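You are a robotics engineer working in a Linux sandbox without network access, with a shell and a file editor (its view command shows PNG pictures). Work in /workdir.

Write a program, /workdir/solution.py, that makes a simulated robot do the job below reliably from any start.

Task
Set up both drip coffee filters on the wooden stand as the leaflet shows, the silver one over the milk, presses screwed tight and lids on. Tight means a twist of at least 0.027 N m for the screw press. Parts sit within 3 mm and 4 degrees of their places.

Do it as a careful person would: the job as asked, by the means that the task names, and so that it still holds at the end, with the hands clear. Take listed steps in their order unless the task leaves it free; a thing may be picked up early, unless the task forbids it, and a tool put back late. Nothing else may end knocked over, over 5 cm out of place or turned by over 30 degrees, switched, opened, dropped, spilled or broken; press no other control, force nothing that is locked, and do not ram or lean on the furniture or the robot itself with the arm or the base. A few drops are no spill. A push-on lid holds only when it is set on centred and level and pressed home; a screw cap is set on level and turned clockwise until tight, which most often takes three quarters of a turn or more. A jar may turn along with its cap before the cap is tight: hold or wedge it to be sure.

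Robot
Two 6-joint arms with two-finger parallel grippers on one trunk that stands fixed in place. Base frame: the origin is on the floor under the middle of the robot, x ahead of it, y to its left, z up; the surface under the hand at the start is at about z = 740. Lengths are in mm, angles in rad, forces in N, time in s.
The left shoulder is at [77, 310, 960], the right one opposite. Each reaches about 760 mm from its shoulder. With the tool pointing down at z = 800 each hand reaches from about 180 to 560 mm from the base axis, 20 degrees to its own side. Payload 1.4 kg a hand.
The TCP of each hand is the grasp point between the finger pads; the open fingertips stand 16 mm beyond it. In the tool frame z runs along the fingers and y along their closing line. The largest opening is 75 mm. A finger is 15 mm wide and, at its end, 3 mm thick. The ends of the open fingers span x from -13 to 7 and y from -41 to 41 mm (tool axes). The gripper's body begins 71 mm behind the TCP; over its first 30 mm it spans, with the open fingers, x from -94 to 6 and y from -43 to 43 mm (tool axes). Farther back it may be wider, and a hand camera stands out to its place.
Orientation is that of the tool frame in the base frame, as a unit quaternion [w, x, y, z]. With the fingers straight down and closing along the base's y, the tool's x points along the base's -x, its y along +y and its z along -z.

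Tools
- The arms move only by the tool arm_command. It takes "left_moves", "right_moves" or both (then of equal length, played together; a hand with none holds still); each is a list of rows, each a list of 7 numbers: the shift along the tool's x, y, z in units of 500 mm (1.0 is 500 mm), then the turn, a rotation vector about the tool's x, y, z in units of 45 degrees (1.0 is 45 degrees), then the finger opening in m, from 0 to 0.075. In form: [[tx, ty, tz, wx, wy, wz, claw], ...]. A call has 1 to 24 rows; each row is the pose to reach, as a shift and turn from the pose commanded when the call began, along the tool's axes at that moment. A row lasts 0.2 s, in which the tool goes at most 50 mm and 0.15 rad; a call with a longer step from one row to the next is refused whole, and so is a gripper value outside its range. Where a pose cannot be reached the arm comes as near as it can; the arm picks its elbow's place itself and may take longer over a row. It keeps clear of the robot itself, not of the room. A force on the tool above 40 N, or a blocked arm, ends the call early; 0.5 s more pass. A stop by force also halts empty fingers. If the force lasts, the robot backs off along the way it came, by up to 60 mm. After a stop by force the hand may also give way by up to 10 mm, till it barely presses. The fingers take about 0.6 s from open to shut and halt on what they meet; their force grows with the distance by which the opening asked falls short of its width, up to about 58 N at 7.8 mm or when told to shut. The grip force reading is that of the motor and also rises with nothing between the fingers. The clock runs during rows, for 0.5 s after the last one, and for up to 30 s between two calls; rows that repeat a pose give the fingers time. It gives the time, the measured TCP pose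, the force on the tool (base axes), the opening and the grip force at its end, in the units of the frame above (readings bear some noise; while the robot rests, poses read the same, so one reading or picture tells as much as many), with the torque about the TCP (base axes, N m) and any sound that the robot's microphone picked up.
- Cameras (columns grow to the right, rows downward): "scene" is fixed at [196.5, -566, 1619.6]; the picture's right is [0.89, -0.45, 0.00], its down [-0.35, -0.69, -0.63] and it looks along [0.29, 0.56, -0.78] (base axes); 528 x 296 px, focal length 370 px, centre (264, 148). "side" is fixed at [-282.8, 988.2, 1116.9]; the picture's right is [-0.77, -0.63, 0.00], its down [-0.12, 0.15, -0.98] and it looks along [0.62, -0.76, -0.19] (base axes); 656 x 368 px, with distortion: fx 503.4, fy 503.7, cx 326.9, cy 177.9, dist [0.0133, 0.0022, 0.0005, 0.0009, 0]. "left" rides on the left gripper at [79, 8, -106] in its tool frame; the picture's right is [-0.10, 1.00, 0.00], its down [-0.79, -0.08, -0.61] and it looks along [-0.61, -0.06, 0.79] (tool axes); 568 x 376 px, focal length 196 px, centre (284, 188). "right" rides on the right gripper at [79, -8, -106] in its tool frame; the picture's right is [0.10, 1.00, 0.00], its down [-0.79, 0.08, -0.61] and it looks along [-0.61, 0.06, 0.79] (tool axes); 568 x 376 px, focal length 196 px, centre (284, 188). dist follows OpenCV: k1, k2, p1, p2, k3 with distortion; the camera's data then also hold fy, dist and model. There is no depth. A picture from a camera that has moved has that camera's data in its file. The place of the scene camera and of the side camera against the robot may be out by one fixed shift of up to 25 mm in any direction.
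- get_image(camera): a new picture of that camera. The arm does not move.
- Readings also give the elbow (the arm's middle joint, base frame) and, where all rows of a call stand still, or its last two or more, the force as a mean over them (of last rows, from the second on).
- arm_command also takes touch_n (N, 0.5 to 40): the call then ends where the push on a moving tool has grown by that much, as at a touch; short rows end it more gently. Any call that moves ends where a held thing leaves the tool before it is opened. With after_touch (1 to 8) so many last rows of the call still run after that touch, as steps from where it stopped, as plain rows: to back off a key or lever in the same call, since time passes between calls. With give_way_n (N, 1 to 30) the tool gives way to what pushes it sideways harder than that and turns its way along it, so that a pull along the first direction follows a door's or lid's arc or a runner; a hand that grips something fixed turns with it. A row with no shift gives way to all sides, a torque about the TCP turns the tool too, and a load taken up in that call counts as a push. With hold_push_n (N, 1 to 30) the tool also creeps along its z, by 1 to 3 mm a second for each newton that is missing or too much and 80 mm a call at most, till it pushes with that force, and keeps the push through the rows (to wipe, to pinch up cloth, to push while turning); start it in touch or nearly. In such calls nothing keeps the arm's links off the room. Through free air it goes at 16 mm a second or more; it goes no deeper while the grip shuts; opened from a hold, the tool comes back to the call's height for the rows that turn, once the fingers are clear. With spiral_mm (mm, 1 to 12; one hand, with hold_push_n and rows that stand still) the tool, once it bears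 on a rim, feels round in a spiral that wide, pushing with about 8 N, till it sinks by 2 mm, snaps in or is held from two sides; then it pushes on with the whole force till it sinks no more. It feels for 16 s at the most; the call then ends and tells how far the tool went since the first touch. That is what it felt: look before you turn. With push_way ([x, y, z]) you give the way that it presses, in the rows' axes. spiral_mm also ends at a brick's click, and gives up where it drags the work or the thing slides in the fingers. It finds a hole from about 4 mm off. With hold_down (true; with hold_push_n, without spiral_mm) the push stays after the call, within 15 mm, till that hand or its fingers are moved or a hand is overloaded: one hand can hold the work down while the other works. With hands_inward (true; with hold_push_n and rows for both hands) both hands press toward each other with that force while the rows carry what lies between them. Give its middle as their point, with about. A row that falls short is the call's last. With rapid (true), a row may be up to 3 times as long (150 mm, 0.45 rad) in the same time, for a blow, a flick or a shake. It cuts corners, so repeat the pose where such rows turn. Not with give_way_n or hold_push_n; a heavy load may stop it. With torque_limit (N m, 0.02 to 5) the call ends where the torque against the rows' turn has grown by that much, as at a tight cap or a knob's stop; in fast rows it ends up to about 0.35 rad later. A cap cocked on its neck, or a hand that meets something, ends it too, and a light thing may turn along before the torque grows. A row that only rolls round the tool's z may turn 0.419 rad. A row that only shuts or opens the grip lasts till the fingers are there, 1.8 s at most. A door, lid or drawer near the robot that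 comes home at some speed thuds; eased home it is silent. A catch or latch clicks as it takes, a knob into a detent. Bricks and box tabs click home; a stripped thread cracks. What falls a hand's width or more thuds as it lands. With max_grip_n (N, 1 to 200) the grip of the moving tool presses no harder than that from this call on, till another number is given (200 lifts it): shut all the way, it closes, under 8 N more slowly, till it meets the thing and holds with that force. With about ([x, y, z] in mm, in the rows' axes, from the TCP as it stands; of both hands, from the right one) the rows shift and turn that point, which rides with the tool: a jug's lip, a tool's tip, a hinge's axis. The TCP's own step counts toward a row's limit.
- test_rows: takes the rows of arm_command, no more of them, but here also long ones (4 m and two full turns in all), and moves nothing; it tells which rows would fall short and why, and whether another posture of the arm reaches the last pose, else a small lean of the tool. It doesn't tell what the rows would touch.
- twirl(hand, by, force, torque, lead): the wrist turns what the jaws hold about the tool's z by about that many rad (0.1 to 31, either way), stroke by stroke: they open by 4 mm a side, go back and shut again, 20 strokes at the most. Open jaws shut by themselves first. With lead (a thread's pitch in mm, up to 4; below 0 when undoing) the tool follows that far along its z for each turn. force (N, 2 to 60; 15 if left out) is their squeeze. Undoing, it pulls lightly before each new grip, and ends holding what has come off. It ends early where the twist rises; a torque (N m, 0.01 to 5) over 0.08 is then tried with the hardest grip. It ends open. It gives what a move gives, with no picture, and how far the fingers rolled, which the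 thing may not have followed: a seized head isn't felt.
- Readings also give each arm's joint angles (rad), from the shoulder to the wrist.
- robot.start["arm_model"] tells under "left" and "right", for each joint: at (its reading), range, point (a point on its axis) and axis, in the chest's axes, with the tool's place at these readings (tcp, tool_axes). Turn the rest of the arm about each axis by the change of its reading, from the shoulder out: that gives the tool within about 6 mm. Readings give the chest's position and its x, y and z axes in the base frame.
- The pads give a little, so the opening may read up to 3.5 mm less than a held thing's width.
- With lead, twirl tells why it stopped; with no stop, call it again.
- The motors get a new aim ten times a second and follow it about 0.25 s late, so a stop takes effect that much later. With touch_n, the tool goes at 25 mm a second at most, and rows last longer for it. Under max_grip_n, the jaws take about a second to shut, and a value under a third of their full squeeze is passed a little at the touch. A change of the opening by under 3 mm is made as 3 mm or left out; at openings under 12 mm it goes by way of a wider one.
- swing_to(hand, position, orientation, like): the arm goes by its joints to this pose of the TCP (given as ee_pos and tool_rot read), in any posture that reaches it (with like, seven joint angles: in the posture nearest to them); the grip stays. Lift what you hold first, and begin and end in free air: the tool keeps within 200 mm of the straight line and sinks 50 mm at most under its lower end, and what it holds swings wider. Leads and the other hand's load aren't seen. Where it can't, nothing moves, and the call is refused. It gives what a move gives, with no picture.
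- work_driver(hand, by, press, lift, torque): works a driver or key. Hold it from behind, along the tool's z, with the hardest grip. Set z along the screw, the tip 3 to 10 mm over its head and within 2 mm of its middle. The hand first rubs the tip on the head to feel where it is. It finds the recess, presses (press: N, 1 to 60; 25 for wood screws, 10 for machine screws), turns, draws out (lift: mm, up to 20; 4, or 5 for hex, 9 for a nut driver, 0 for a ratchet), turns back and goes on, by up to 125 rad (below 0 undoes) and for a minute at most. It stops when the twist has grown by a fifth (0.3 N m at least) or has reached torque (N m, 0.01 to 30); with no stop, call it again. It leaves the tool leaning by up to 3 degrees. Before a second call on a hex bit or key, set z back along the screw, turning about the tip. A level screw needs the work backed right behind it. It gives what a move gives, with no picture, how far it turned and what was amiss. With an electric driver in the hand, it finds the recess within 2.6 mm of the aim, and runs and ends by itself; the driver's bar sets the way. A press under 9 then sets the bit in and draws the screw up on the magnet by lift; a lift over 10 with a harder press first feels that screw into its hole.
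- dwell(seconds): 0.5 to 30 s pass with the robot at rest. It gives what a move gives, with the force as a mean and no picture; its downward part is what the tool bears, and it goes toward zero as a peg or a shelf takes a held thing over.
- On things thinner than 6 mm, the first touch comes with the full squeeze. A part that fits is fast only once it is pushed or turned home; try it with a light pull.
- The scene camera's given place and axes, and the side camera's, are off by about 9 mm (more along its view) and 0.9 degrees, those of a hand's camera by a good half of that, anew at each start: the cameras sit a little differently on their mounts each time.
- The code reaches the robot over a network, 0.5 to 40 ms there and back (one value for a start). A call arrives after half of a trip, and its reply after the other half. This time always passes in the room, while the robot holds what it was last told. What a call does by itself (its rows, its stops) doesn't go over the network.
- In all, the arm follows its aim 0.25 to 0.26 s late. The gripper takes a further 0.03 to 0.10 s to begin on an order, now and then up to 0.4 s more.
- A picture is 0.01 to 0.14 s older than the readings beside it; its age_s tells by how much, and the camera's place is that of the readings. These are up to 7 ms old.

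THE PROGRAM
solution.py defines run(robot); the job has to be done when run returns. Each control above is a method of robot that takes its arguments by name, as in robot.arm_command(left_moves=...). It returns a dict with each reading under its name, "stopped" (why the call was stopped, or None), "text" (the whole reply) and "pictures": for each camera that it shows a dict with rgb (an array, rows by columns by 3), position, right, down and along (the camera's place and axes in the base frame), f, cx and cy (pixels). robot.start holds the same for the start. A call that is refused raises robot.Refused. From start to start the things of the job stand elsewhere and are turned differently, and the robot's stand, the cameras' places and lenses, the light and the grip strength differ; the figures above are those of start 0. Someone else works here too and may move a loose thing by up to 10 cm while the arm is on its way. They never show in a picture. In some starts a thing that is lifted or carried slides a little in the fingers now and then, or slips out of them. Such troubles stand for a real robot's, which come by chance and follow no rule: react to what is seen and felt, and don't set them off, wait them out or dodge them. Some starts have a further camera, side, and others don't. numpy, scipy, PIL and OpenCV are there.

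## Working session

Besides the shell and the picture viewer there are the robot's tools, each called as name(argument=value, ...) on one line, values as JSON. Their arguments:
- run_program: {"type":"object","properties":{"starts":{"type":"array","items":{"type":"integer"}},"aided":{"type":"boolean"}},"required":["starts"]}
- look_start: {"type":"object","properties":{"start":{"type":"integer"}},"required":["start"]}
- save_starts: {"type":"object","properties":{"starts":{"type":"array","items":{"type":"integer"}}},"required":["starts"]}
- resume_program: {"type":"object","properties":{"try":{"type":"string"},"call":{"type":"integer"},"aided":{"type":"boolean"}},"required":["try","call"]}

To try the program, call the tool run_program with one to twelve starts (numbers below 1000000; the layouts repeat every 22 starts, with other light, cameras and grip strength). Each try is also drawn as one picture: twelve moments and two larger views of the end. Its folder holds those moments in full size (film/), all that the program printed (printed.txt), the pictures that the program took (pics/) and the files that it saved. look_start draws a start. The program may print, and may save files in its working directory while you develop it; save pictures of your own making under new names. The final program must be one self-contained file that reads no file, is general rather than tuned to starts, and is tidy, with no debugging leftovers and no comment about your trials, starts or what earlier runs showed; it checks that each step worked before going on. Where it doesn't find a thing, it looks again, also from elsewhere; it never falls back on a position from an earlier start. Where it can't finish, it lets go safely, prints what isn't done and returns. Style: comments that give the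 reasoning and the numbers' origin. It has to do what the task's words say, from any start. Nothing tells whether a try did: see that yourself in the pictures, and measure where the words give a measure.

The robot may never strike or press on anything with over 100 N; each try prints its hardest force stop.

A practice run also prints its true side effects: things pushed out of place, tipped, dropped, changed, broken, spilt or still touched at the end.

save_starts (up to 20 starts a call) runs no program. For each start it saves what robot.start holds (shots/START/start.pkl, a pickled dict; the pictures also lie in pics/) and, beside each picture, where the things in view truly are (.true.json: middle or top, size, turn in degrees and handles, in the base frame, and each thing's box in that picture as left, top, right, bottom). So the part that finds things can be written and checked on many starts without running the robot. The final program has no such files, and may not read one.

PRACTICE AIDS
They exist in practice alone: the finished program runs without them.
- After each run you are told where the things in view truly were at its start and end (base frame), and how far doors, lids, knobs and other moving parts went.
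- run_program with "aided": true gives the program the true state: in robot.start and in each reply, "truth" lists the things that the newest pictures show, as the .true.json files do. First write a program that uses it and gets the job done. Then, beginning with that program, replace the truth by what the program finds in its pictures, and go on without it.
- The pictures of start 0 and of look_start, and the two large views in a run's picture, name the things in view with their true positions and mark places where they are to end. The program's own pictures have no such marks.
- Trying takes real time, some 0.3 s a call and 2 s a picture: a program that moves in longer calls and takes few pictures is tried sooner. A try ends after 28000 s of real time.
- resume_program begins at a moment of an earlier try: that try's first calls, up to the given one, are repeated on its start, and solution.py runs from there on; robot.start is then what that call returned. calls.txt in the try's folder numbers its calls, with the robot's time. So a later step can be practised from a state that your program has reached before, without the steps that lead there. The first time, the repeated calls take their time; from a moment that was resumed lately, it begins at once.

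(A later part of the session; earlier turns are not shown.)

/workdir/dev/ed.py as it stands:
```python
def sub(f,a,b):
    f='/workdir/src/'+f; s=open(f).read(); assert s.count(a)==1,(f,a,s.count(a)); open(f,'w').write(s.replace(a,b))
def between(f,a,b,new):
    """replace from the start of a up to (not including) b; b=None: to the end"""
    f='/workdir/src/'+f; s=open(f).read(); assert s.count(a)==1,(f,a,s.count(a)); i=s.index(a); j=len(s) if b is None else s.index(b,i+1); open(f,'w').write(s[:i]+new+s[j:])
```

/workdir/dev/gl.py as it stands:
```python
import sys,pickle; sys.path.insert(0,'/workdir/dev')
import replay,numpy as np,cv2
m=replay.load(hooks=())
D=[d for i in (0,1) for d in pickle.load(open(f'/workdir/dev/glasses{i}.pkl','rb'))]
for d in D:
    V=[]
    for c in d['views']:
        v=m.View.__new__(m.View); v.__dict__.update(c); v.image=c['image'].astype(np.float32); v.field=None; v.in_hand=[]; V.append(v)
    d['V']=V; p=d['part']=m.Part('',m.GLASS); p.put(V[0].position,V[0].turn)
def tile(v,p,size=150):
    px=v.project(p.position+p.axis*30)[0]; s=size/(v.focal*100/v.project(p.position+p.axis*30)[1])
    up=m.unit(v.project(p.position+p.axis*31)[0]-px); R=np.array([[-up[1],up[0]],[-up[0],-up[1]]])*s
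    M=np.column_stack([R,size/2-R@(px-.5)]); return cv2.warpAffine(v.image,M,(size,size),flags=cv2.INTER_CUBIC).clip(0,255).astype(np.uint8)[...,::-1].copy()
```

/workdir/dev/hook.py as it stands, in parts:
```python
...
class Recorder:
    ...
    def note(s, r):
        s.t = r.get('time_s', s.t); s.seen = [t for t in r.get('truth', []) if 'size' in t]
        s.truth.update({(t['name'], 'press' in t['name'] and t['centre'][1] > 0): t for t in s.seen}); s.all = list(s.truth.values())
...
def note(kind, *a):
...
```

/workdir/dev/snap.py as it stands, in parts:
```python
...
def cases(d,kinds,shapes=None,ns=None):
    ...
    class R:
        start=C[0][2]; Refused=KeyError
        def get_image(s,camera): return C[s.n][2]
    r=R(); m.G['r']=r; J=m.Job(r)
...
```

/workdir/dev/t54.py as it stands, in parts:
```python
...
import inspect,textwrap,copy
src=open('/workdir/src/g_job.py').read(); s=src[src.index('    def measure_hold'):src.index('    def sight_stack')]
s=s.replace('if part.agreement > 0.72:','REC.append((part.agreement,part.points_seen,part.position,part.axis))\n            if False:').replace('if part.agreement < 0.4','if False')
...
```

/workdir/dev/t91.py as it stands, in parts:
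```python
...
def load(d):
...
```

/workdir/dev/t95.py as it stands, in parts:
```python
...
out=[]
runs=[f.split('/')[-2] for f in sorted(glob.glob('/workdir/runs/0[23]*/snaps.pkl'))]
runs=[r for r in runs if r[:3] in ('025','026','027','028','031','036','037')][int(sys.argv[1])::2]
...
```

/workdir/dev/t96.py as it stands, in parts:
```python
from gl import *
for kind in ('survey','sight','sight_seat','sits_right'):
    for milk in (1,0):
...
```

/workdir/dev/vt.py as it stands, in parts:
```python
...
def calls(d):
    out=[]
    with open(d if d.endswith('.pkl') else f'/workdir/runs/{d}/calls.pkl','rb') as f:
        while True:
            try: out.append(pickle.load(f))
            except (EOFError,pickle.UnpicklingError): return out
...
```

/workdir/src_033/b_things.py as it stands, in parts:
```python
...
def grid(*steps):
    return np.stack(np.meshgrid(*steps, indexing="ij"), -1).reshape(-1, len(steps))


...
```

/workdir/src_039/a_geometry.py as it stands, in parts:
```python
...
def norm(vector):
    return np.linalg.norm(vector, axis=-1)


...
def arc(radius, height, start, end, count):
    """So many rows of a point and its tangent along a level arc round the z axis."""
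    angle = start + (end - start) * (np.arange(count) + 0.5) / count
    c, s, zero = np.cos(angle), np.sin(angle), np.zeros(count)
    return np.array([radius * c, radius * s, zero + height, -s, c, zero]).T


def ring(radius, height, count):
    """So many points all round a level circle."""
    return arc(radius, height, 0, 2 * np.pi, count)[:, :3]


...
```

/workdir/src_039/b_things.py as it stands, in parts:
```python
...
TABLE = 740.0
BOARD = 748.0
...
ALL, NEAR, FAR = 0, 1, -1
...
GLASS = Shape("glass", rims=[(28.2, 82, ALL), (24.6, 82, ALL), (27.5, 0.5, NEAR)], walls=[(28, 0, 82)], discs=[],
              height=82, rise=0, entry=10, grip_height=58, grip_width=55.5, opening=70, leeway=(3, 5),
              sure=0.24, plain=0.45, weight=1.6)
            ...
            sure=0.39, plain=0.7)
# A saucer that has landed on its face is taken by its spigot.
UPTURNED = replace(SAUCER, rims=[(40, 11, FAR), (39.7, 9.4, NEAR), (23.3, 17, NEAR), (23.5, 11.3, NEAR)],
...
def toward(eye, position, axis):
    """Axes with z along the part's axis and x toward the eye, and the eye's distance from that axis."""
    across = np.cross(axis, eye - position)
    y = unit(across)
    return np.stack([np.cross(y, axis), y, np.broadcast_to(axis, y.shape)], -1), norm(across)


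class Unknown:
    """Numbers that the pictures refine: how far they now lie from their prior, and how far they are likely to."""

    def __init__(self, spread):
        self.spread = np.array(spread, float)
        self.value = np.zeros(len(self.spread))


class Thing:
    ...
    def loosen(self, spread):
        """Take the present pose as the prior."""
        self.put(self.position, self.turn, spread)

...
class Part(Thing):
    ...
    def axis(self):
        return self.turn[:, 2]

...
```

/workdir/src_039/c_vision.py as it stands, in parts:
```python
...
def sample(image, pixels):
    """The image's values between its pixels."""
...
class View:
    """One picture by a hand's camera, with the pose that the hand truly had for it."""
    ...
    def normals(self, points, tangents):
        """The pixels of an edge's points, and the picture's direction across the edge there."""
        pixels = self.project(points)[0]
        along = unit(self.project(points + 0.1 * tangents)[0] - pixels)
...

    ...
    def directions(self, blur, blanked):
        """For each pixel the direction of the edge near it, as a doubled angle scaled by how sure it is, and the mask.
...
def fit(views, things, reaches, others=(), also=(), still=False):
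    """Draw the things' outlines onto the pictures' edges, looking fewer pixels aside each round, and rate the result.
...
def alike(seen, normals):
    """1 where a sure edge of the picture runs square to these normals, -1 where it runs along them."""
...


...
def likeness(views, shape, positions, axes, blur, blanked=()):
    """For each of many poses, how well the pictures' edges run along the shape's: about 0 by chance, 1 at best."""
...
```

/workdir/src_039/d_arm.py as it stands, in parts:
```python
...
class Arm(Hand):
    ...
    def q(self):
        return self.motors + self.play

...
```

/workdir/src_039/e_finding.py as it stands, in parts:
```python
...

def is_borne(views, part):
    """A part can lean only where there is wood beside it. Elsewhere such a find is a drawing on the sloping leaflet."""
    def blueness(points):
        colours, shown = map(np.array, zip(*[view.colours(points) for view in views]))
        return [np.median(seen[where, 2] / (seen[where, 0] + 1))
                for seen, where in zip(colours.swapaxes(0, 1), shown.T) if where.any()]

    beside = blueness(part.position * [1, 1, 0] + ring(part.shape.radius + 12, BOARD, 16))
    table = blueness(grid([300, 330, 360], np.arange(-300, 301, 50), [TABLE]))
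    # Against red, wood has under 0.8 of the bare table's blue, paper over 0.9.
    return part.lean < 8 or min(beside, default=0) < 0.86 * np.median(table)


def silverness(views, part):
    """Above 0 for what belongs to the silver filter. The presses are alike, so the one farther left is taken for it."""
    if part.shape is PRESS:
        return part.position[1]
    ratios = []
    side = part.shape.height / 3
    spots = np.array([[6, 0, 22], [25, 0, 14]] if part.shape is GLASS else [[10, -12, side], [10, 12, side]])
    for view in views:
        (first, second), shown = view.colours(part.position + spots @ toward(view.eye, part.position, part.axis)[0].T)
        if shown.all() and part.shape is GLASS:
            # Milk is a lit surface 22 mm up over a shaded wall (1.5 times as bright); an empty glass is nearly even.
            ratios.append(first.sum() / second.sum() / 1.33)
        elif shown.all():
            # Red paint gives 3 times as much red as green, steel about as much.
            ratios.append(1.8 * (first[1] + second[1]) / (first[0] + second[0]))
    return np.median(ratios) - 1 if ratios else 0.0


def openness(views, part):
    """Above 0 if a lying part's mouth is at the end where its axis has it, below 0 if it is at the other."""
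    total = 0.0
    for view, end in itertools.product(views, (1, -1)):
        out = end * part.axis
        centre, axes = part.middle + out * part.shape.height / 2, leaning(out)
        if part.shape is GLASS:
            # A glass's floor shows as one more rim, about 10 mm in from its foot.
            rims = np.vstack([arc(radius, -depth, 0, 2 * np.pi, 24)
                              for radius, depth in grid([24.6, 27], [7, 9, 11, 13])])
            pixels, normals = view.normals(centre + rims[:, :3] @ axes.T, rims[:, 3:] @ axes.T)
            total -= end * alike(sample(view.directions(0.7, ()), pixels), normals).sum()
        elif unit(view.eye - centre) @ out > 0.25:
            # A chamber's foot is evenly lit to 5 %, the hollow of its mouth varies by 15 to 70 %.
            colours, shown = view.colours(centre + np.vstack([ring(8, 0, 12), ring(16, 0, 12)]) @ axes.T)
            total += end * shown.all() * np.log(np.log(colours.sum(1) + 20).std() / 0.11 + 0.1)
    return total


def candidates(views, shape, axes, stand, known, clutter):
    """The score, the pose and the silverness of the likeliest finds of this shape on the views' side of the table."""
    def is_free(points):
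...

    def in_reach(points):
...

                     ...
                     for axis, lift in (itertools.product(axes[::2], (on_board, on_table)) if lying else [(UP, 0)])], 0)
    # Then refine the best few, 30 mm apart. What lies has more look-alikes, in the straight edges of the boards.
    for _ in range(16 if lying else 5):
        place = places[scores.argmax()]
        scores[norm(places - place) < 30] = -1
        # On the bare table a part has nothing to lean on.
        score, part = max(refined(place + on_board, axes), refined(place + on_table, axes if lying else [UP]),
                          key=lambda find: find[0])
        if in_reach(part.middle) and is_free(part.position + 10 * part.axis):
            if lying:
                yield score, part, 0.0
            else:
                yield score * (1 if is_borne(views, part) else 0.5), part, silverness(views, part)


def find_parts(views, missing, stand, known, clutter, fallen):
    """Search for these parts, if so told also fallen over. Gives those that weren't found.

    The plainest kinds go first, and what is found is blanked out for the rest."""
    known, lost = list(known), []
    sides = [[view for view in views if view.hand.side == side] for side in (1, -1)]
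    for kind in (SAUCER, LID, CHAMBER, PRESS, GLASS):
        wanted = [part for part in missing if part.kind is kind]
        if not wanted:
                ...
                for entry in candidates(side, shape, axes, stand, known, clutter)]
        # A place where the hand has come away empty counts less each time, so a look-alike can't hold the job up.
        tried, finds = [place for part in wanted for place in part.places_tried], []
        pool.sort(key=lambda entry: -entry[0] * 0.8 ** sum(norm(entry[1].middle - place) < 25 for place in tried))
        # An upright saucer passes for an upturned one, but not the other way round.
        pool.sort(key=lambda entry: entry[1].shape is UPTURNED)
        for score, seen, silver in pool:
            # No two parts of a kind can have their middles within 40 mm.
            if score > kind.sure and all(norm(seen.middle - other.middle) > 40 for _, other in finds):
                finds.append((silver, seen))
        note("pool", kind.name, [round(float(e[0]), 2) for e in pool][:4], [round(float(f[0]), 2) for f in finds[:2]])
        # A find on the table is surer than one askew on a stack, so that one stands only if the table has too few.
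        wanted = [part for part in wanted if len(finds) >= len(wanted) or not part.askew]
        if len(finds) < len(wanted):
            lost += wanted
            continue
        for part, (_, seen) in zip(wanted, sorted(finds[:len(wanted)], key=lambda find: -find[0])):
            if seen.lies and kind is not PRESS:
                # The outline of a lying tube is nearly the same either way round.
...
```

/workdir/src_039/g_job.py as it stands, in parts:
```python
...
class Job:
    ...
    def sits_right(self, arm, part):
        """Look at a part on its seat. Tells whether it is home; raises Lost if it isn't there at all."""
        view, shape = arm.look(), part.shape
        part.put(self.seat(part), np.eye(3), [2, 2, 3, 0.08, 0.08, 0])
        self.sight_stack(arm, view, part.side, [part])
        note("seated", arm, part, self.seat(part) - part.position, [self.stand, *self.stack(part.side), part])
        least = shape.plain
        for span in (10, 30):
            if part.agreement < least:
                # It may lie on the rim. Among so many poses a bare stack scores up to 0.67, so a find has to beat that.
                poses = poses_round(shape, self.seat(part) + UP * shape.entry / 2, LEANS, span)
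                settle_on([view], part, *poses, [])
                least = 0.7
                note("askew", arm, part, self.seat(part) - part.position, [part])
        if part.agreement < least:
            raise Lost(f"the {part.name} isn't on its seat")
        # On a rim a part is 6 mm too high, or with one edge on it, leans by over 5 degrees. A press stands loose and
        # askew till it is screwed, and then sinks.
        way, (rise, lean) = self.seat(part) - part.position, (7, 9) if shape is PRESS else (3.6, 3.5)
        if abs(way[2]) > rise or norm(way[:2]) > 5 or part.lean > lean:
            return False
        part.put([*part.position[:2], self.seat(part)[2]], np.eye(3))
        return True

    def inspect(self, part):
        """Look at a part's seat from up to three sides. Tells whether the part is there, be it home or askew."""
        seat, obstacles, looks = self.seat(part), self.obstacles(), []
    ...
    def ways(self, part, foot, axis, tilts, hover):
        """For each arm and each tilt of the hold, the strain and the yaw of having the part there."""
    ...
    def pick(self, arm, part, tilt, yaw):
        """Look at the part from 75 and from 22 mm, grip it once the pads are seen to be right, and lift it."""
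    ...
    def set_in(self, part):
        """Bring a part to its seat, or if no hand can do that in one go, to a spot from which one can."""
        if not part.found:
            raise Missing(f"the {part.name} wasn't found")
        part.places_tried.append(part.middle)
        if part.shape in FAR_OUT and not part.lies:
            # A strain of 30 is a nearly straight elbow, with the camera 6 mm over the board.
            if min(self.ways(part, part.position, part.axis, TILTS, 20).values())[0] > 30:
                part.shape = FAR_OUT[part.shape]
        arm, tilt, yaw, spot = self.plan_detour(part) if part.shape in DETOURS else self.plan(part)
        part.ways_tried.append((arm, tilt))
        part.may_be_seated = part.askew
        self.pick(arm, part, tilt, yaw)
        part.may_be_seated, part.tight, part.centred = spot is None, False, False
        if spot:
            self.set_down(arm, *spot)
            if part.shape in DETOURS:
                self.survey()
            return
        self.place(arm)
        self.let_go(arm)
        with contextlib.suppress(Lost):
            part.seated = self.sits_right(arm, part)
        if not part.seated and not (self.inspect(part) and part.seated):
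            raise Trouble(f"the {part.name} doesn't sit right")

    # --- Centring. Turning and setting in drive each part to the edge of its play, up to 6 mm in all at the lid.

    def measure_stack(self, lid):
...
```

View /workdir/pics/a.png

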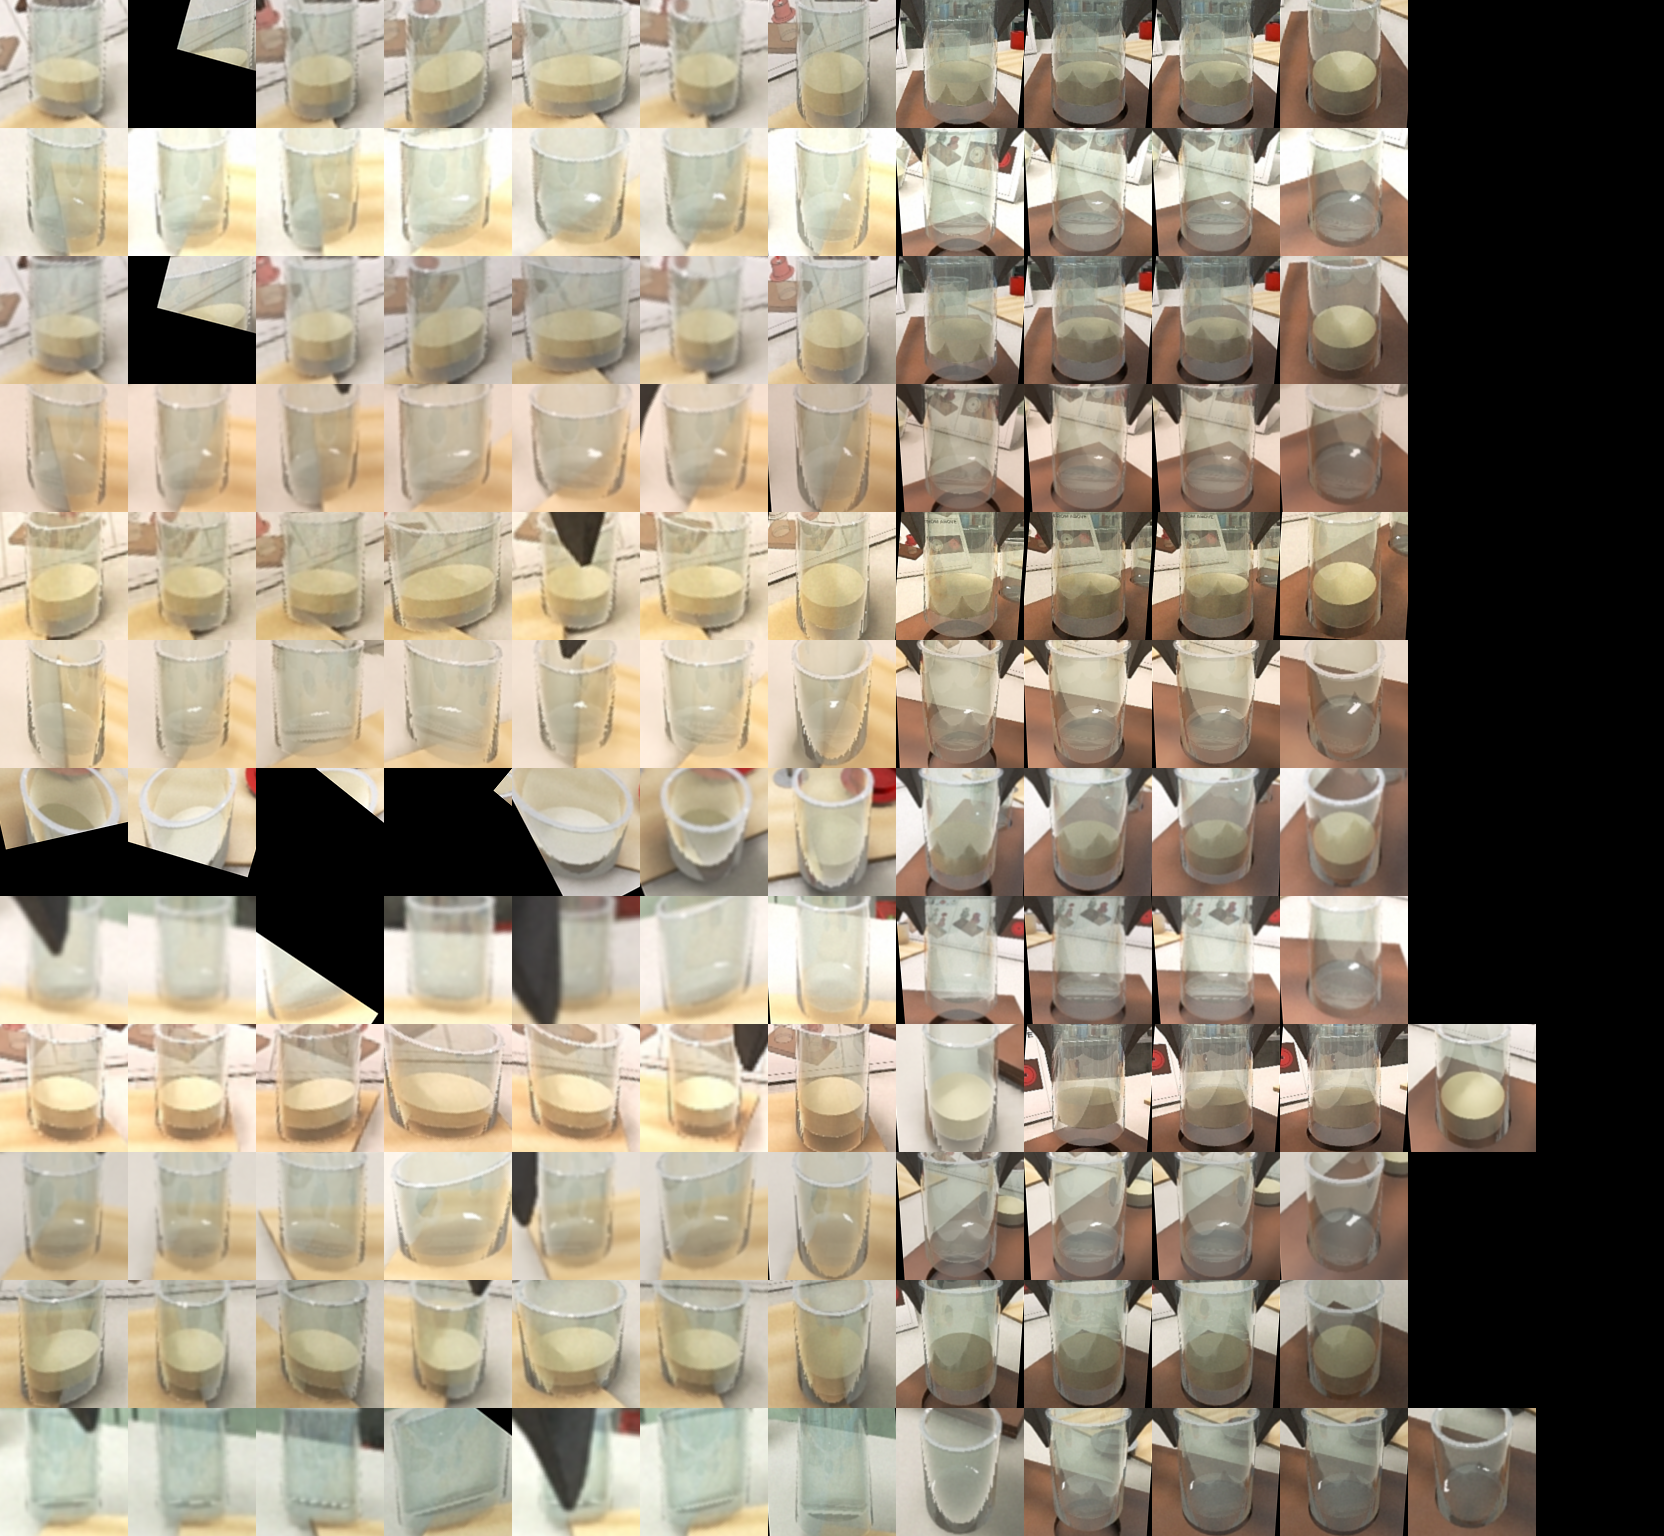

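```bash
cd /workdir/dev; cat > t97.py <<'E'
from gl import *
np.set_printoptions(precision=2,suppress=True,linewidth=200)
def edge(d,r,h,a0,a1,blur=0.7):
    p=d['part']; tot=[]
    for v in d['V']:
        F=m.toward(v.eye,p.position,p.axis)[0]; L=m.arc(r,h,a0,a1,16)
        px,n=v.normals(p.position+L[:,:3]@F.T,L[:,3:]@F.T); s=m.sample(v.directions(blur,()),px)
        tot.append([m.alike(s,n).sum(),s[:,2].sum()])
    t=np.sum(tot,0); return t[0]/(t[1]+1)
S=[d for d in D if d['kind']=='survey'][:60]+[d for d in D if d['kind']=='sits_right'][:100:2]
for kind in ('survey','sits_right'):
  for name,a in (('near',(-1.1,1.1)),('far',(np.pi-1.2,np.pi+1.2))):
    for milk in (1,0):
        print(kind,name,milk,np.array([np.mean([edge(d,24.3,h,*a) for d in S if d['kind']==kind and d['milk']==milk]) for h in range(6,34,2)]))
E
python3 t97.py
```

```text
survey near 1 [0.17 0.21 0.33 0.29 0.14 0.04 0.01 0.08 0.31 0.61 0.74 0.59 0.3  0.11]
survey near 0 [0.24 0.31 0.37 0.34 0.23 0.17 0.16 0.17 0.14 0.09 0.04 0.02 0.02 0.02]
survey far 1 [-0.03 -0.06 -0.09 -0.1  -0.1  -0.09 -0.08 -0.03  0.12  0.4   0.61  0.54  0.31  0.15]
survey far 0 [ 0.22  0.15  0.09  0.09  0.07  0.02 -0.02 -0.04 -0.05 -0.05 -0.06 -0.06 -0.06 -0.07]
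sits_right near 1 [0.26 0.27 0.36 0.34 0.21 0.16 0.14 0.13 0.18 0.39 0.69 0.55 0.25 0.12]
sits_right near 0 [ 0.18  0.18  0.37  0.34  0.16  0.12  0.09  0.09  0.08  0.05  0.03  0.04  0.01 -0.01]
sits_right far 1 [-0.07 -0.08 -0.11 -0.12 -0.12 -0.12 -0.1  -0.08 -0.02  0.17  0.56  0.65  0.38  0.22]
sits_right far 0 [ 0.08  0.1   0.21  0.34  0.32  0.23  0.09 -0.   -0.03 -0.03 -0.01  0.01  0.06  0.12]
```

```bash
cd /workdir/dev; cat > t98.py <<'E'
from gl import *
np.set_printoptions(precision=2,suppress=True,linewidth=200)
MILK=m.replace(m.GLASS,rims=[(24.3,26.5,m.NEAR),(24.3,26.5,m.FAR)],walls=[])
def f1(d,dp=0,blur=.7):
    p=d['part']; return m.likeness(d['V'],MILK,(p.position+dp)[None],p.axis[None],blur)[0]
def f2(d,dp=0):
    p=d['part']; P=p.position+dp+np.arange(-2,2.1,1)[:,None]*p.axis; return m.likeness(d['V'],MILK,P,np.tile(p.axis,(5,1)),.7).max()
rng=np.random.default_rng(0)
for name,f in (('rim',f1),('rim z search',f2),('rim off 2mm',lambda d:f1(d,rng.normal(0,1.5,3))),('z search off',lambda d:f2(d,rng.normal(0,1.5,3)))):
  print(name)
  for kind in ('survey','sight','sight_seat','sits_right'):
    o=[]
    for milk in (1,0):
        S=[f(d) for d in D if d['kind']==kind and d['milk']==milk]
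        o+=[np.percentile(S,[0,2,10,50] if milk else [50,90,98,100])]
    print('  ',kind,'milk',o[0],'empty',o[1])
E
python3 t98.py
```

```text
rim
   survey milk [0.62 0.64 0.66 0.73] empty [0.26 0.37 0.39 0.41]
   sight milk [0.52 0.52 0.56 0.64] empty [0.35 0.46 0.51 0.53]
   sight_seat milk [0.   0.35 0.43 0.57] empty [0.26 0.42 0.48 0.52]
   sits_right milk [0.69 0.7  0.72 0.82] empty [0.22 0.36 0.4  0.44]
rim z search
   survey milk [0.62 0.65 0.68 0.73] empty [0.29 0.38 0.43 0.45]
   sight milk [0.53 0.55 0.58 0.67] empty [0.37 0.48 0.52 0.53]
   sight_seat milk [0.31 0.38 0.48 0.65] empty [0.34 0.49 0.54 0.57]
   sits_right milk [0.7  0.71 0.78 0.84] empty [0.26 0.4  0.42 0.45]
rim off 2mm
   survey milk [0.45 0.48 0.54 0.66] empty [0.23 0.36 0.38 0.4 ]
   sight milk [0.26 0.37 0.41 0.55] empty [0.35 0.45 0.5  0.51]
   sight_seat milk [0.08 0.15 0.24 0.47] empty [0.25 0.42 0.48 0.55]
   sits_right milk [0.22 0.32 0.49 0.67] empty [0.22 0.36 0.4  0.42]
z search off
   survey milk [0.51 0.54 0.62 0.71] empty [0.28 0.38 0.42 0.49]
   sight milk [0.38 0.41 0.5  0.64] empty [0.39 0.48 0.51 0.56]
   sight_seat milk [0.2  0.35 0.42 0.58] empty [0.32 0.46 0.51 0.55]
   sits_right milk [0.48 0.5  0.61 0.76] empty [0.28 0.39 0.41 0.46]
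```

```bash
cd /workdir; python3 - <<'E'
import sys; sys.path.insert(0,'dev')
from ed import *
sub('b_things.py','''# A saucer that has landed''','''# The milk's surface, by which its glass is told from the empty one.
MILK = replace(GLASS, rims=[(24.3, 26.5, NEAR), (24.3, 26.5, FAR)], walls=[])
# A saucer that has landed''')
between('e_finding.py','''    ratios = []
    side =''','''    return np.median(ratios) - 1''','''    if part.shape is GLASS:
        # Milk has nearly the boards' colour, but its rim scores over 0.62 where an empty glass gets under 0.45.
        feet = part.position + np.arange(-2, 3)[:, None] * part.axis
        return likeness(views, MILK, feet, np.tile(part.axis, (len(feet), 1)), 0.7).max() - 0.54
    ratios, spots = [], grid([10], [-12, 12], [part.shape.height / 3])
    for view in views:
        colours, shown = view.colours(part.position + spots @ toward(view.eye, part.position, part.axis)[0].T)
        if shown.all():
            # Red paint gives 3 times as much red as green, steel about as much.
            ratios.append(1.8 * colours[:, 1].sum() / colours[:, 0].sum())
''')
E
cat dev/ed.py; grep -n "def silverness" -A20 src/e_finding.py
cat > dev/t99.py <<'E'
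"""finds of all kinds in first surveys: score, lean, true?, silverness, colours of the ring beside"""
import sys,glob,os; sys.path.insert(0,'/workdir/dev')
from snap import *
out=[]
runs=[f.split('/')[-2] for f in sorted(glob.glob('/workdir/runs/0[23]*/snaps.pkl'))]
runs=[r for r in runs if r[:3] in ('027','028','031','036','037')][int(sys.argv[1])::2]
def ringcols(V,p):
    pts=p.position*[1,1,0]+m.ring(p.shape.radius+12,m.BOARD,16); tb=m.grid([300,330,360],np.arange(-300,301,50),[m.TABLE])
    return [tuple(map(np.array,zip(*[v.colours(q) for v in V]))) for q in (pts,tb)]
for run in runs:
    try:
        name,n,J,arm,part=next(cases(run,('sight',))); V=[]
        for i,c in enumerate(vt.calls(run)[:46]):
            if c[0]=='get_image' and i<n:
                a=J.arms[c[1]['camera']=='right']; V.append(m.View(a,c[2]['pictures'][a.name],75.))
        J.stand.loosen([2,2,0,0,0,.01]); m.fit(V,[J.stand],(4,3,2),also=V)
        old=m.is_borne; m.is_borne=lambda *a:True
        for kind in (m.GLASS,m.CHAMBER):
            known=[J.stand]+[p for p in J.parts if (p.kind is not m.GLASS if kind is m.GLASS else p.kind in (m.SAUCER,m.LID))]
            for side in (1,-1):
                W=[v for v in V if v.hand.side==side]
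                for s,p,sv in m.candidates(W,kind,m.LEANS,J.stand,known,J.clutter):
                    t=min((q for q in J.parts if q.kind is kind),key=lambda q:m.norm(q.middle-p.middle))
                    out.append(dict(run=run,kind=kind.name,score=s,silver=sv,pos=p.position,axis=p.axis,lean=p.lean,off=m.norm(t.middle-p.middle),tside=t.side,tlean=t.lean,borne=old(W,p),cols=ringcols(W,p)))
        m.is_borne=old
    except Exception as e: print(run,repr(e))
pickle.dump(out,open(f'/workdir/dev/finds{sys.argv[1]}.pkl','wb')); print(len(out))
E
cd /tmp/w; (OMP_NUM_THREADS=1 timeout 560 python3 /workdir/dev/t99.py 0 & OMP_NUM_THREADS=1 timeout 560 python3 /workdir/dev/t99.py 1; wait); python3 -c "
import json
for c in ('scene','side'):
  for t in json.load(open('/workdir/shots/87/pics/000_%s.true.json'%c)):
    print(t) if 'tumb' in str(t) or 'leaf' in str(t) else 0" | cut -c1-330
```

```text
def sub(f,a,b):
    f='/workdir/src/'+f; s=open(f).read(); assert s.count(a)==1,(f,a,s.count(a)); open(f,'w').write(s.replace(a,b))
def between(f,a,b,new):
    """replace from the start of a up to (not including) b; b=None: to the end"""
    f='/workdir/src/'+f; s=open(f).read(); assert s.count(a)==1,(f,a,s.count(a)); i=s.index(a); j=len(s) if b is None else s.index(b,i+1); open(f,'w').write(s[:i]+new+s[j:])
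127:def silverness(views, part):
128-    """Above 0 for what belongs to the silver filter. The presses are alike, so the one farther left is taken for it."""
129-    if part.shape is PRESS:
130-        return part.position[1]
131-    if part.shape is GLASS:
132-        # Milk has nearly the boards' colour, but its rim scores over 0.62 where an empty glass gets under 0.45.
133-        feet = part.position + np.arange(-2, 3)[:, None] * part.axis
134-        return likeness(views, MILK, feet, np.tile(part.axis, (len(feet), 1)), 0.7).max() - 0.54
135-    ratios, spots = [], grid([10], [-12, 12], [part.shape.height / 3])
136-    for view in views:
137-        colours, shown = view.colours(part.position + spots @ toward(view.eye, part.position, part.axis)[0].T)
138-        if shown.all():
139-            # Red paint gives 3 times as much red as green, steel about as much.
140-            ratios.append(1.8 * colours[:, 1].sum() / colours[:, 0].sum())
141-    return np.median(ratios) - 1 if ratios else 0.0
142-
143-
144-def openness(views, part):
145-    """Above 0 if a lying part's mouth is at the end where its axis has it, below 0 if it is at the other."""
146-    total = 0.0
147-    for view, end in itertools.product(views, (1, -1)):
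376
396
```

```bash
cd /workdir/dev; cat > t100.py <<'E'
import pickle,numpy as np
np.set_printoptions(precision=2,suppress=True,linewidth=220)
F=[f for i in (0,1) for f in pickle.load(open(f'finds{i}.pkl','rb'))]
for kind in ('glass','chamber'):
    best={}
    for f in F:
        if f['kind']==kind and f['off']<20: best[f['run'],f['tside']]=max(best.get((f['run'],f['tside']),f),f,key=lambda g:g['score'])
    for side in (1,-1):
        B=[f for f in best.values() if f['tside']==side]; print(kind,side,len(B),'score',np.percentile([f['score'] for f in B],[0,10,50]),'silver',np.percentile([f['silver'] for f in B],[0,5,50,95,100]))
    P=[f for f in F if f['kind']==kind and f['off']>45]; print(' phantoms',np.percentile([f['score'] for f in P],[50,90,98,100]),'silver',np.percentile([f['silver'] for f in P],[50,90,98,100]))
    def blue(f,q):
        (c,s),(tc,ts)=f['cols']; g=lambda c,s,q:np.array([np.percentile(x[w,2]/(x[w,0]+1),q) if w.any() else np.nan for x,w in zip(c.swapaxes(0,1),s.T)])
        b=g(c,s,q)/np.nanmedian(g(tc,ts,50)); k=int(round(np.arctan2(-f['axis'][1],-f['axis'][0])/(2*np.pi/16)-.5)); return np.roll(b,-k+4)
    for name,L in (('true',[f for f in best.values() if f['lean']>=8]),('phantom',sorted([f for f in P if f['lean']>=8],key=lambda f:-f['score'])[:14])):
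        for f in L: print(name,f['run'][4:],'%.2f'%f['score'],f['pos'].round()[:2],round(f['lean']),int(f['borne']),(100*blue(f,50)).round().astype(int).clip(-1),'p80 %.2f'%np.nanmin(blue(f,80)))
E
python3 t100.py 2>/dev/null; grep -n "def ring" -A4 ../src/a_geometry.py; grep -n "def arc" -A7 ../src/a_geometry.py
```

```text
glass 1 45 score [0.29 0.34 0.41] silver [0.1  0.12 0.18 0.22 0.22]
glass -1 45 score [0.35 0.39 0.45] silver [-0.54 -0.54 -0.25 -0.14 -0.11]
 phantoms [0.12 0.44 0.46 0.49] silver [-0.23 -0.13 -0.08 -0.03]
true start34 0.45 [ 703. -299.] 17 1 [98 82 70 73 74 72 68 72 79 93 95 94 97 98 97 98] p80 0.69
true start41 0.32 [658. 168.] 10 1 [83 92 87 75 70 77 87 78 94 96 95 95 94 95 95 94] p80 0.74
true start41 0.39 [ 584. -181.] 16 1 [ 70  75  78  75  69  76  78  80  95  98  97  99  99  99 100  98] p80 0.72
true start48 0.39 [ 701. -221.] 14 1 [98 90 85 87 86 81 77 89 96 96 97 97 97 98 98 98] p80 0.78
true start56 0.40 [ 703. -301.] 14 1 [83 72 75 76 74 70 74 81 94 96 96 97 98 97 97 97] p80 0.71
true start64 0.42 [678. 224.] 17 1 [89 98 95 75 69 74 82 79 95 96 96 95 95 90 84 86] p80 0.70
true start70 0.40 [ 701. -220.] 14 1 [98 88 77 79 78 74 72 86 96 96 97 98 98 99 98 98] p80 0.72
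true start78 0.42 [ 703. -300.] 20 1 [98 82 71 73 74 72 69 72 79 95 97 98 99 99 98 98] p80 0.70
true start26 0.39 [ 701. -221.] 14 1 [ 99  92  82  84  82  78  77  90  98  99  99 100  99 100  99  99] p80 0.78
true start41 0.32 [654. 173.] 14 1 [84 85 72 71 85 85 78 90 97 96 94 92 92 94 89 81] p80 0.76
true start41 0.39 [ 584. -181.] 16 1 [ 71  75  78  75  69  76  78  80  95  97  97  99  99  99 100  98] p80 0.70
true start42 0.38 [679. 223.] 16 1 [89 97 95 76 69 74 82 79 93 95 96 95 95 90 84 86] p80 0.70
true start47 0.35 [ 704. -182.] 16 1 [83 70 78 79 78 75 71 84 95 95 97 98 99 98 98 98] p80 0.71
true start55 0.38 [ 706. -192.] 15 1 [ 99  99  99  82  78  75  69  82  98  98  99  99 102 103 100  99] p80 0.70
true start63 0.41 [655. 171.] 10 1 [82 84 82 70 68 76 80 72 95 97 95 95 93 94 92 88] p80 0.68
true start63 0.47 [ 581. -180.] 17 1 [ 70  75  80  77  72  75  80  79  94  94  95  95  99 100 100  98] p80 0.73
true start65 0.42 [683.  76.] 20 0 [ 97  90  99 101 101 101 100  99  95 101 103 103 103 104 103 102] p80 0.93
true start69 0.39 [ 703. -182.] 16 1 [ 82  73  83  84  82  78  73  87  96  96  97  99 100 100  99  99] p80 0.74
true start77 0.40 [ 706. -193.] 15 1 [ 99  99  99  85  80  77  70  84  97  97  98  99 102 100  99  99] p80 0.71
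true start34 0.45 [ 704. -302.] 14 1 [83 70 72 73 71 67 73 79 94 95 96 97 98 96 97 98] p80 0.68
phantom start38 0.49 [734. -56.] 19 0 [ 99  99 100 100 100 100  99  98  98  99 101 102 102 102 102 101] p80 0.98
phantom start69 0.48 [733.  88.] 20 0 [102  99 101 102 103 103 102 101 100 102 104 105 105 105 105 104] p80 0.99
phantom start47 0.48 [733.  89.] 19 0 [102  97 100 102 103 102 102 100  97 102 104 105 105 105 104 104] p80 0.98
phantom start54 0.47 [732.  43.] 20 0 [101  99 100 101 102 102 101  99  99 101 103 103 103 103 103 103] p80 0.99
phantom start69 0.47 [740.  86.] 20 0 [103 102  99 101 102 101 101  99 102 104 105 105 105 105 105 104] p80 1.00
phantom start64 0.47 [737.  84.] 19 0 [102  97 101 101 102 101 101 101  98 101 103 103 103 103 103 103] p80 0.98
phantom start32 0.46 [730.  44.] 20 0 [100  96 100 102 103 103 101  99  97 101 104 105 105 104 104 103] p80 0.98
phantom start63 0.46 [719.  -2.] 20 0 [100  91 100 102 102 101 101 100  96 100 102 103 103 103 103 102] p80 0.94
phantom start42 0.46 [741.  82.] 19 0 [102  99 100 101 101 101 101 100 100 102 103 103 103 104 103 103] p80 1.00
phantom start55 0.46 [725.  15.] 19 0 [ 98  99 100 101 101 101  99  98  99 100 100 103 103 103 102 101] p80 0.99
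phantom start76 0.46 [730.  44.] 20 0 [100  95  99 101 102 101 101  99  95 100 103 103 103 103 102 102] p80 0.96
phantom start45 0.45 [717.  96.] 20 0 [102  99 100 101 101 101 101 100  99 102 103 103 104 103 103 103] p80 1.00
phantom start36 0.45 [726.  57.] 19 0 [102  98 100 102 102 102 102 100  98 102 104 104 104 104 104 104] p80 0.99
phantom start68 0.45 [731.  39.] 19 0 [101 100 100 101 102 102 100 101 100 101 103 105 105 104 104 103] p80 1.00
chamber 1 45 score [0.58 0.6  0.66] silver [0.32 0.39 0.52 0.59 0.62]
chamber -1 45 score [0.57 0.62 0.72] silver [-0.67 -0.64 -0.61 -0.51 -0.05]
 phantoms [0.19 0.33 0.37 0.39] silver [0.63 0.8  0.86 0.92]
true start46 0.59 [643. 438.] 14 1 [95 75 67 78 69 72 78 75 75 70 81 92 98 99 98 96] p80 0.67
true start48 0.58 [ 696. -386.] 17 1 [79 74 69 70 68 65 70 69 92 83 18 14 14 32 94 93] p80 0.14
true start64 0.62 [562. 482.] 14 1 [96 80 82 80 73 76 76 74 82 69 82 94 99 98 97 97] p80 0.70
true start68 0.61 [641. 438.] 14 1 [97 78 71 84 74 75 83 80 83 70 80 94 98 98 98 96] p80 0.74
true start70 0.60 [ 695. -385.] 18 1 [92 76 71 67 67 66 63 69 69 91 76 15 12 12 46 94] p80 0.13
true start26 0.60 [ 696. -386.] 17 1 [81 75 71 71 70 67 74 71 96 56 17 14 13 36 97 96] p80 0.15
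true start42 0.61 [562. 481.] 14 1 [93 81 82 81 74 76 77 73 74 69 82 94 99 98 95 96] p80 0.71
true start47 0.61 [600. 470.] 17 1 [93 80 79 77 70 81 70 69 71 68 69 79 91 97 96 94] p80 0.70
true start59 0.57 [ 704. -348.] 16 1 [81 73 68 69 69 70 76 79 91 88 18 13 13 53 93 94] p80 0.14
true start69 0.60 [601. 469.] 17 1 [96 79 78 77 70 79 70 68 73 70 70 81 94 98 97 96] p80 0.69
true start24 0.60 [642. 438.] 14 1 [96 76 70 84 75 79 89 82 70 71 79 91 98 98 98 96] p80 0.73
phantom start68 0.38 [ 626. -210.] 8 1 [79 81 86 89 89 96 98 99 97 70 73 73 71 77 70 69] p80 0.70
phantom start66 0.37 [613. 272.] 16 1 [73 78 80 74 73 74 79 73 72 73 85 87 86 82 72 77] p80 0.73
phantom start24 0.33 [ 626. -210.] 9 1 [75 77 85 90 89 96 99 99 97 70 72 72 70 75 70 68] p80 0.70
phantom start41 0.33 [656. 170.] 11 1 [90 82 72 70 79 87 79 93 96 94 94 93 93 94 91 82] p80 0.74
phantom start63 0.32 [653. 172.] 10 1 [82 78 68 67 77 80 72 94 97 95 94 93 93 89 87 82] p80 0.68
phantom start34 0.32 [ 704. -301.] 9 1 [83 71 71 72 70 67 73 79 93 95 95 97 98 96 97 97] p80 0.68
phantom start41 0.32 [657. 170.] 11 1 [89 83 73 68 79 87 78 93 95 93 93 92 93 94 91 81] p80 0.74
phantom start61 0.31 [ 697. -219.] 16 1 [71 93 95 97 96 97 96 85 83 79 79 76 73 73 69 65] p80 0.66
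phantom start73 0.31 [ 624. -221.] 16 1 [66 74 76 78 80 81 80 71 77 72 68 71 69 67 73 68] p80 0.68
phantom start67 0.30 [ 641. -268.] 8 1 [74 67 67 77 83 84 80 74 73 75 69 75 80 79 72 67] p80 0.68
phantom start62 0.30 [ 691. -223.] 8 1 [97 98 99 98 96 98 96 72 73 78 78 77 72 69 82 97] p80 0.70
phantom start63 0.30 [ 584. -177.] 16 1 [77 78 73 69 74 80 81 94 94 95 96 99 99 99 97 74] p80 0.71
phantom start38 0.30 [ 657. -238.] 16 1 [ 68  66  75  90  98 100 100 100  99 100  99  97  80  70  67  70] p80 0.69
phantom start44 0.29 [615. 272.] 17 1 [70 75 76 70 68 70 75 70 69 70 82 84 84 80 69 74] p80 0.69
103:def ring(radius, height, count):
104-    """So many points all round a level circle."""
105-    return arc(radius, height, 0, 2 * np.pi, count)[:, :3]
106-
107-
96:def arc(radius, height, start, end, count):
97-    """So many rows of a point and its tangent along a level arc round the z axis."""
98-    angle = start + (end - start) * (np.arange(count) + 0.5) / count
99-    c, s, zero = np.cos(angle), np.sin(angle), np.zeros(count)
100-    return np.array([radius * c, radius * s, zero + height, -s, c, zero]).T
101-
102-
103-def ring(radius, height, count):
```

```bash
cd /workdir; python3 - <<'E'
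import sys; sys.path.insert(0,'dev')
from ed import *
between('e_finding.py','def is_borne','def silverness','''def is_borne(views, part):
    """A part can lean only where there is wood beside it. Elsewhere such a find is a drawing on the sloping leaflet."""
    def blueness(points):
        # Wood lies flat, so it is there from everywhere; a brown drawing is behind a point in a few views only.
        colours, shown = map(np.array, zip(*[view.colours(points) for view in views]))
        return np.array([np.percentile(seen[where, 2] / (seen[where, 0] + 1), 70)
                         for seen, where in zip(colours.swapaxes(0, 1), shown.T) if where.any()])

    beside = blueness(part.position * [1, 1, 0] + ring(part.shape.radius + 12, BOARD, 16))
    table = blueness(grid([300, 330, 360], np.arange(-300, 301, 50), [TABLE]))
    # Against red, wood has about 0.75 of the bare table's blue, paper about as much as the table.
    return part.lean < 8 or (beside < 0.87 * np.median(table)).sum() > 1


''')
between('e_finding.py','''        if in_reach(part.middle) and is_free''','def find_parts','''        if in_reach(part.middle) and is_free(part.position + 10 * part.axis) and (lying or is_borne(views, part)):
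            yield score, part, 0.0 if lying else silverness(views, part)


''')
sub('e_finding.py','''            if score > kind.sure and all(norm(seen.middle - other.middle) > 40 for _, other in finds):
                finds.append((silver, seen))
''','''            apart = all(norm(seen.middle - other.middle) > 40 for _, other in finds)
            # Just one glass holds milk, so two that look alike can't both be true, whatever their scores.
            spare = sum(part.side * silver > 0 for part in wanted) - sum(other * silver > 0 for other, _ in finds)
            if score > kind.sure and apart and (kind is not GLASS or seen.lies or spare):
                finds.append((silver, seen))
''')
sub('g_job.py','''        if abs(way[2]) > rise or norm(way[:2]) > 5 or part.lean > lean:
            return False
''','''        if abs(way[2]) > rise or norm(way[:2]) > 5 or part.lean > lean:
            return False
        # Against the dark stand the milk shows best, so this is the place to make sure that it is the right glass.
        note("milk", round(silverness([view], part), 2))
        if shape is GLASS and silverness([view], part) * part.side < 0:
            return False
''')
sub('g_job.py','''        self.pick(arm, part, tilt, yaw)
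        part.may_be_seated, part.tight''','''        self.pick(arm, part, tilt, yaw)
        part.places_tried.clear()
        part.may_be_seated, part.tight''')
sub('g_job.py','''        if not part.seated and not (self.inspect(part) and part.seated):
''','''        if not part.seated and not (self.inspect(part) and part.seated):
            if part.askew and part.kind is GLASS:
                # It may be the wrong one, so take it out again, to be set on the table and told from the other anew.
                self.pick(arm, part, tilt, self.ways(part, part.position, part.axis, [tilt], 20)[arm, tilt][1])
''')
E
cd dev; cat >> t100.py <<'E'
print()
for q in (50,70,80):
  for kind in ('glass','chamber'):
    T=[f for f in F if f['kind']==kind and f['off']<20 and f['lean']>=8 and f['score']>.25 and f['run']!='031_start65']; P=[f for f in F if f['kind']==kind and f['off']>45 and f['lean']>=8 and f['pos'][0]>660 and abs(f['pos'][1])<130 and f['score']>.2]
    def second(f):
        (c,s),(tc,ts)=f['cols']; g=lambda c,s:np.array([np.percentile(x[w,2]/(x[w,0]+1),q) for x,w in zip(c.swapaxes(0,1),s.T) if w.any()])
        return np.sort(g(c,s)/np.median(g(tc,ts)))[1]
    print(q,kind,len(T),np.percentile([second(f) for f in T],[50,90,100]),len(P),np.percentile([second(f) for f in P] or [0],[0,5,50]))
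E
python3 t100.py 2>/dev/null | tail -6; cd /tmp/w; python3 /workdir/dev/uv.py
```

```text
50 glass 26 [0.72 0.76 0.81] 81 [0.9  0.92 0.98]
50 chamber 11 [0.69 0.73 0.73] 33 [0.91 0.92 0.97]
70 glass 26 [0.73 0.77 0.8 ] 81 [0.91 0.93 0.98]
70 chamber 11 [0.7  0.75 0.75] 33 [0.92 0.93 0.97]
80 glass 26 [0.73 0.77 0.8 ] 81 [0.91 0.95 0.98]
80 chamber 11 [0.7  0.75 0.75] 33 [0.92 0.93 0.97]
left [(0.49, [567.0, 185.0, 789.0], 0, 0.22), (0.16, [742.0, 233.0, 792.0], 8, -0.35)]
right [(0.39, [695.0, 32.0, 788.0], 20, -0.21), (0.36, [703.0, -187.0, 785.0], 15, -0.54), (0.13, [516.0, -39.0, 802.0], 16, -0.43)]
[("silver filter's glass", [567.0, 184.0, 748.0], 0), ("red filter's glass", [680.0, 33.0, 751.0], 22)]
left [(0.48, [562.0, 184.0, 789.0], 0, 0.23), (0.18, [767.0, 249.0, 791.0], 17, -0.54), (0.15, [340.0, 536.0, 788.0], 9, -0.39)]
left [(0.28, [757.0, 42.0, 780.0], 90, 0.0), (0.23, [693.0, 157.0, 774.0], 88, 0.0), (0.21, [595.0, 244.0, 768.0], 89, 0.0)]
right [(0.42, [702.0, -187.0, 787.0], 13, -0.46), (0.31, [714.0, -184.0, 786.0], 21, -0.54), (0.12, [412.0, -68.0, 802.0], 17, -0.2)]
right [(0.24, [691.0, 50.0, 768.0], 89, 0.0), (0.21, [598.0, 9.0, 767.0], 90, 0.0), (0.21, [719.0, 2.0, 769.0], 91, 0.0)]
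[("silver filter's glass", [562.0, 184.0, 748.0], 0), ("red filter's glass", [693.0, -187.0, 747.0], 13)]
```

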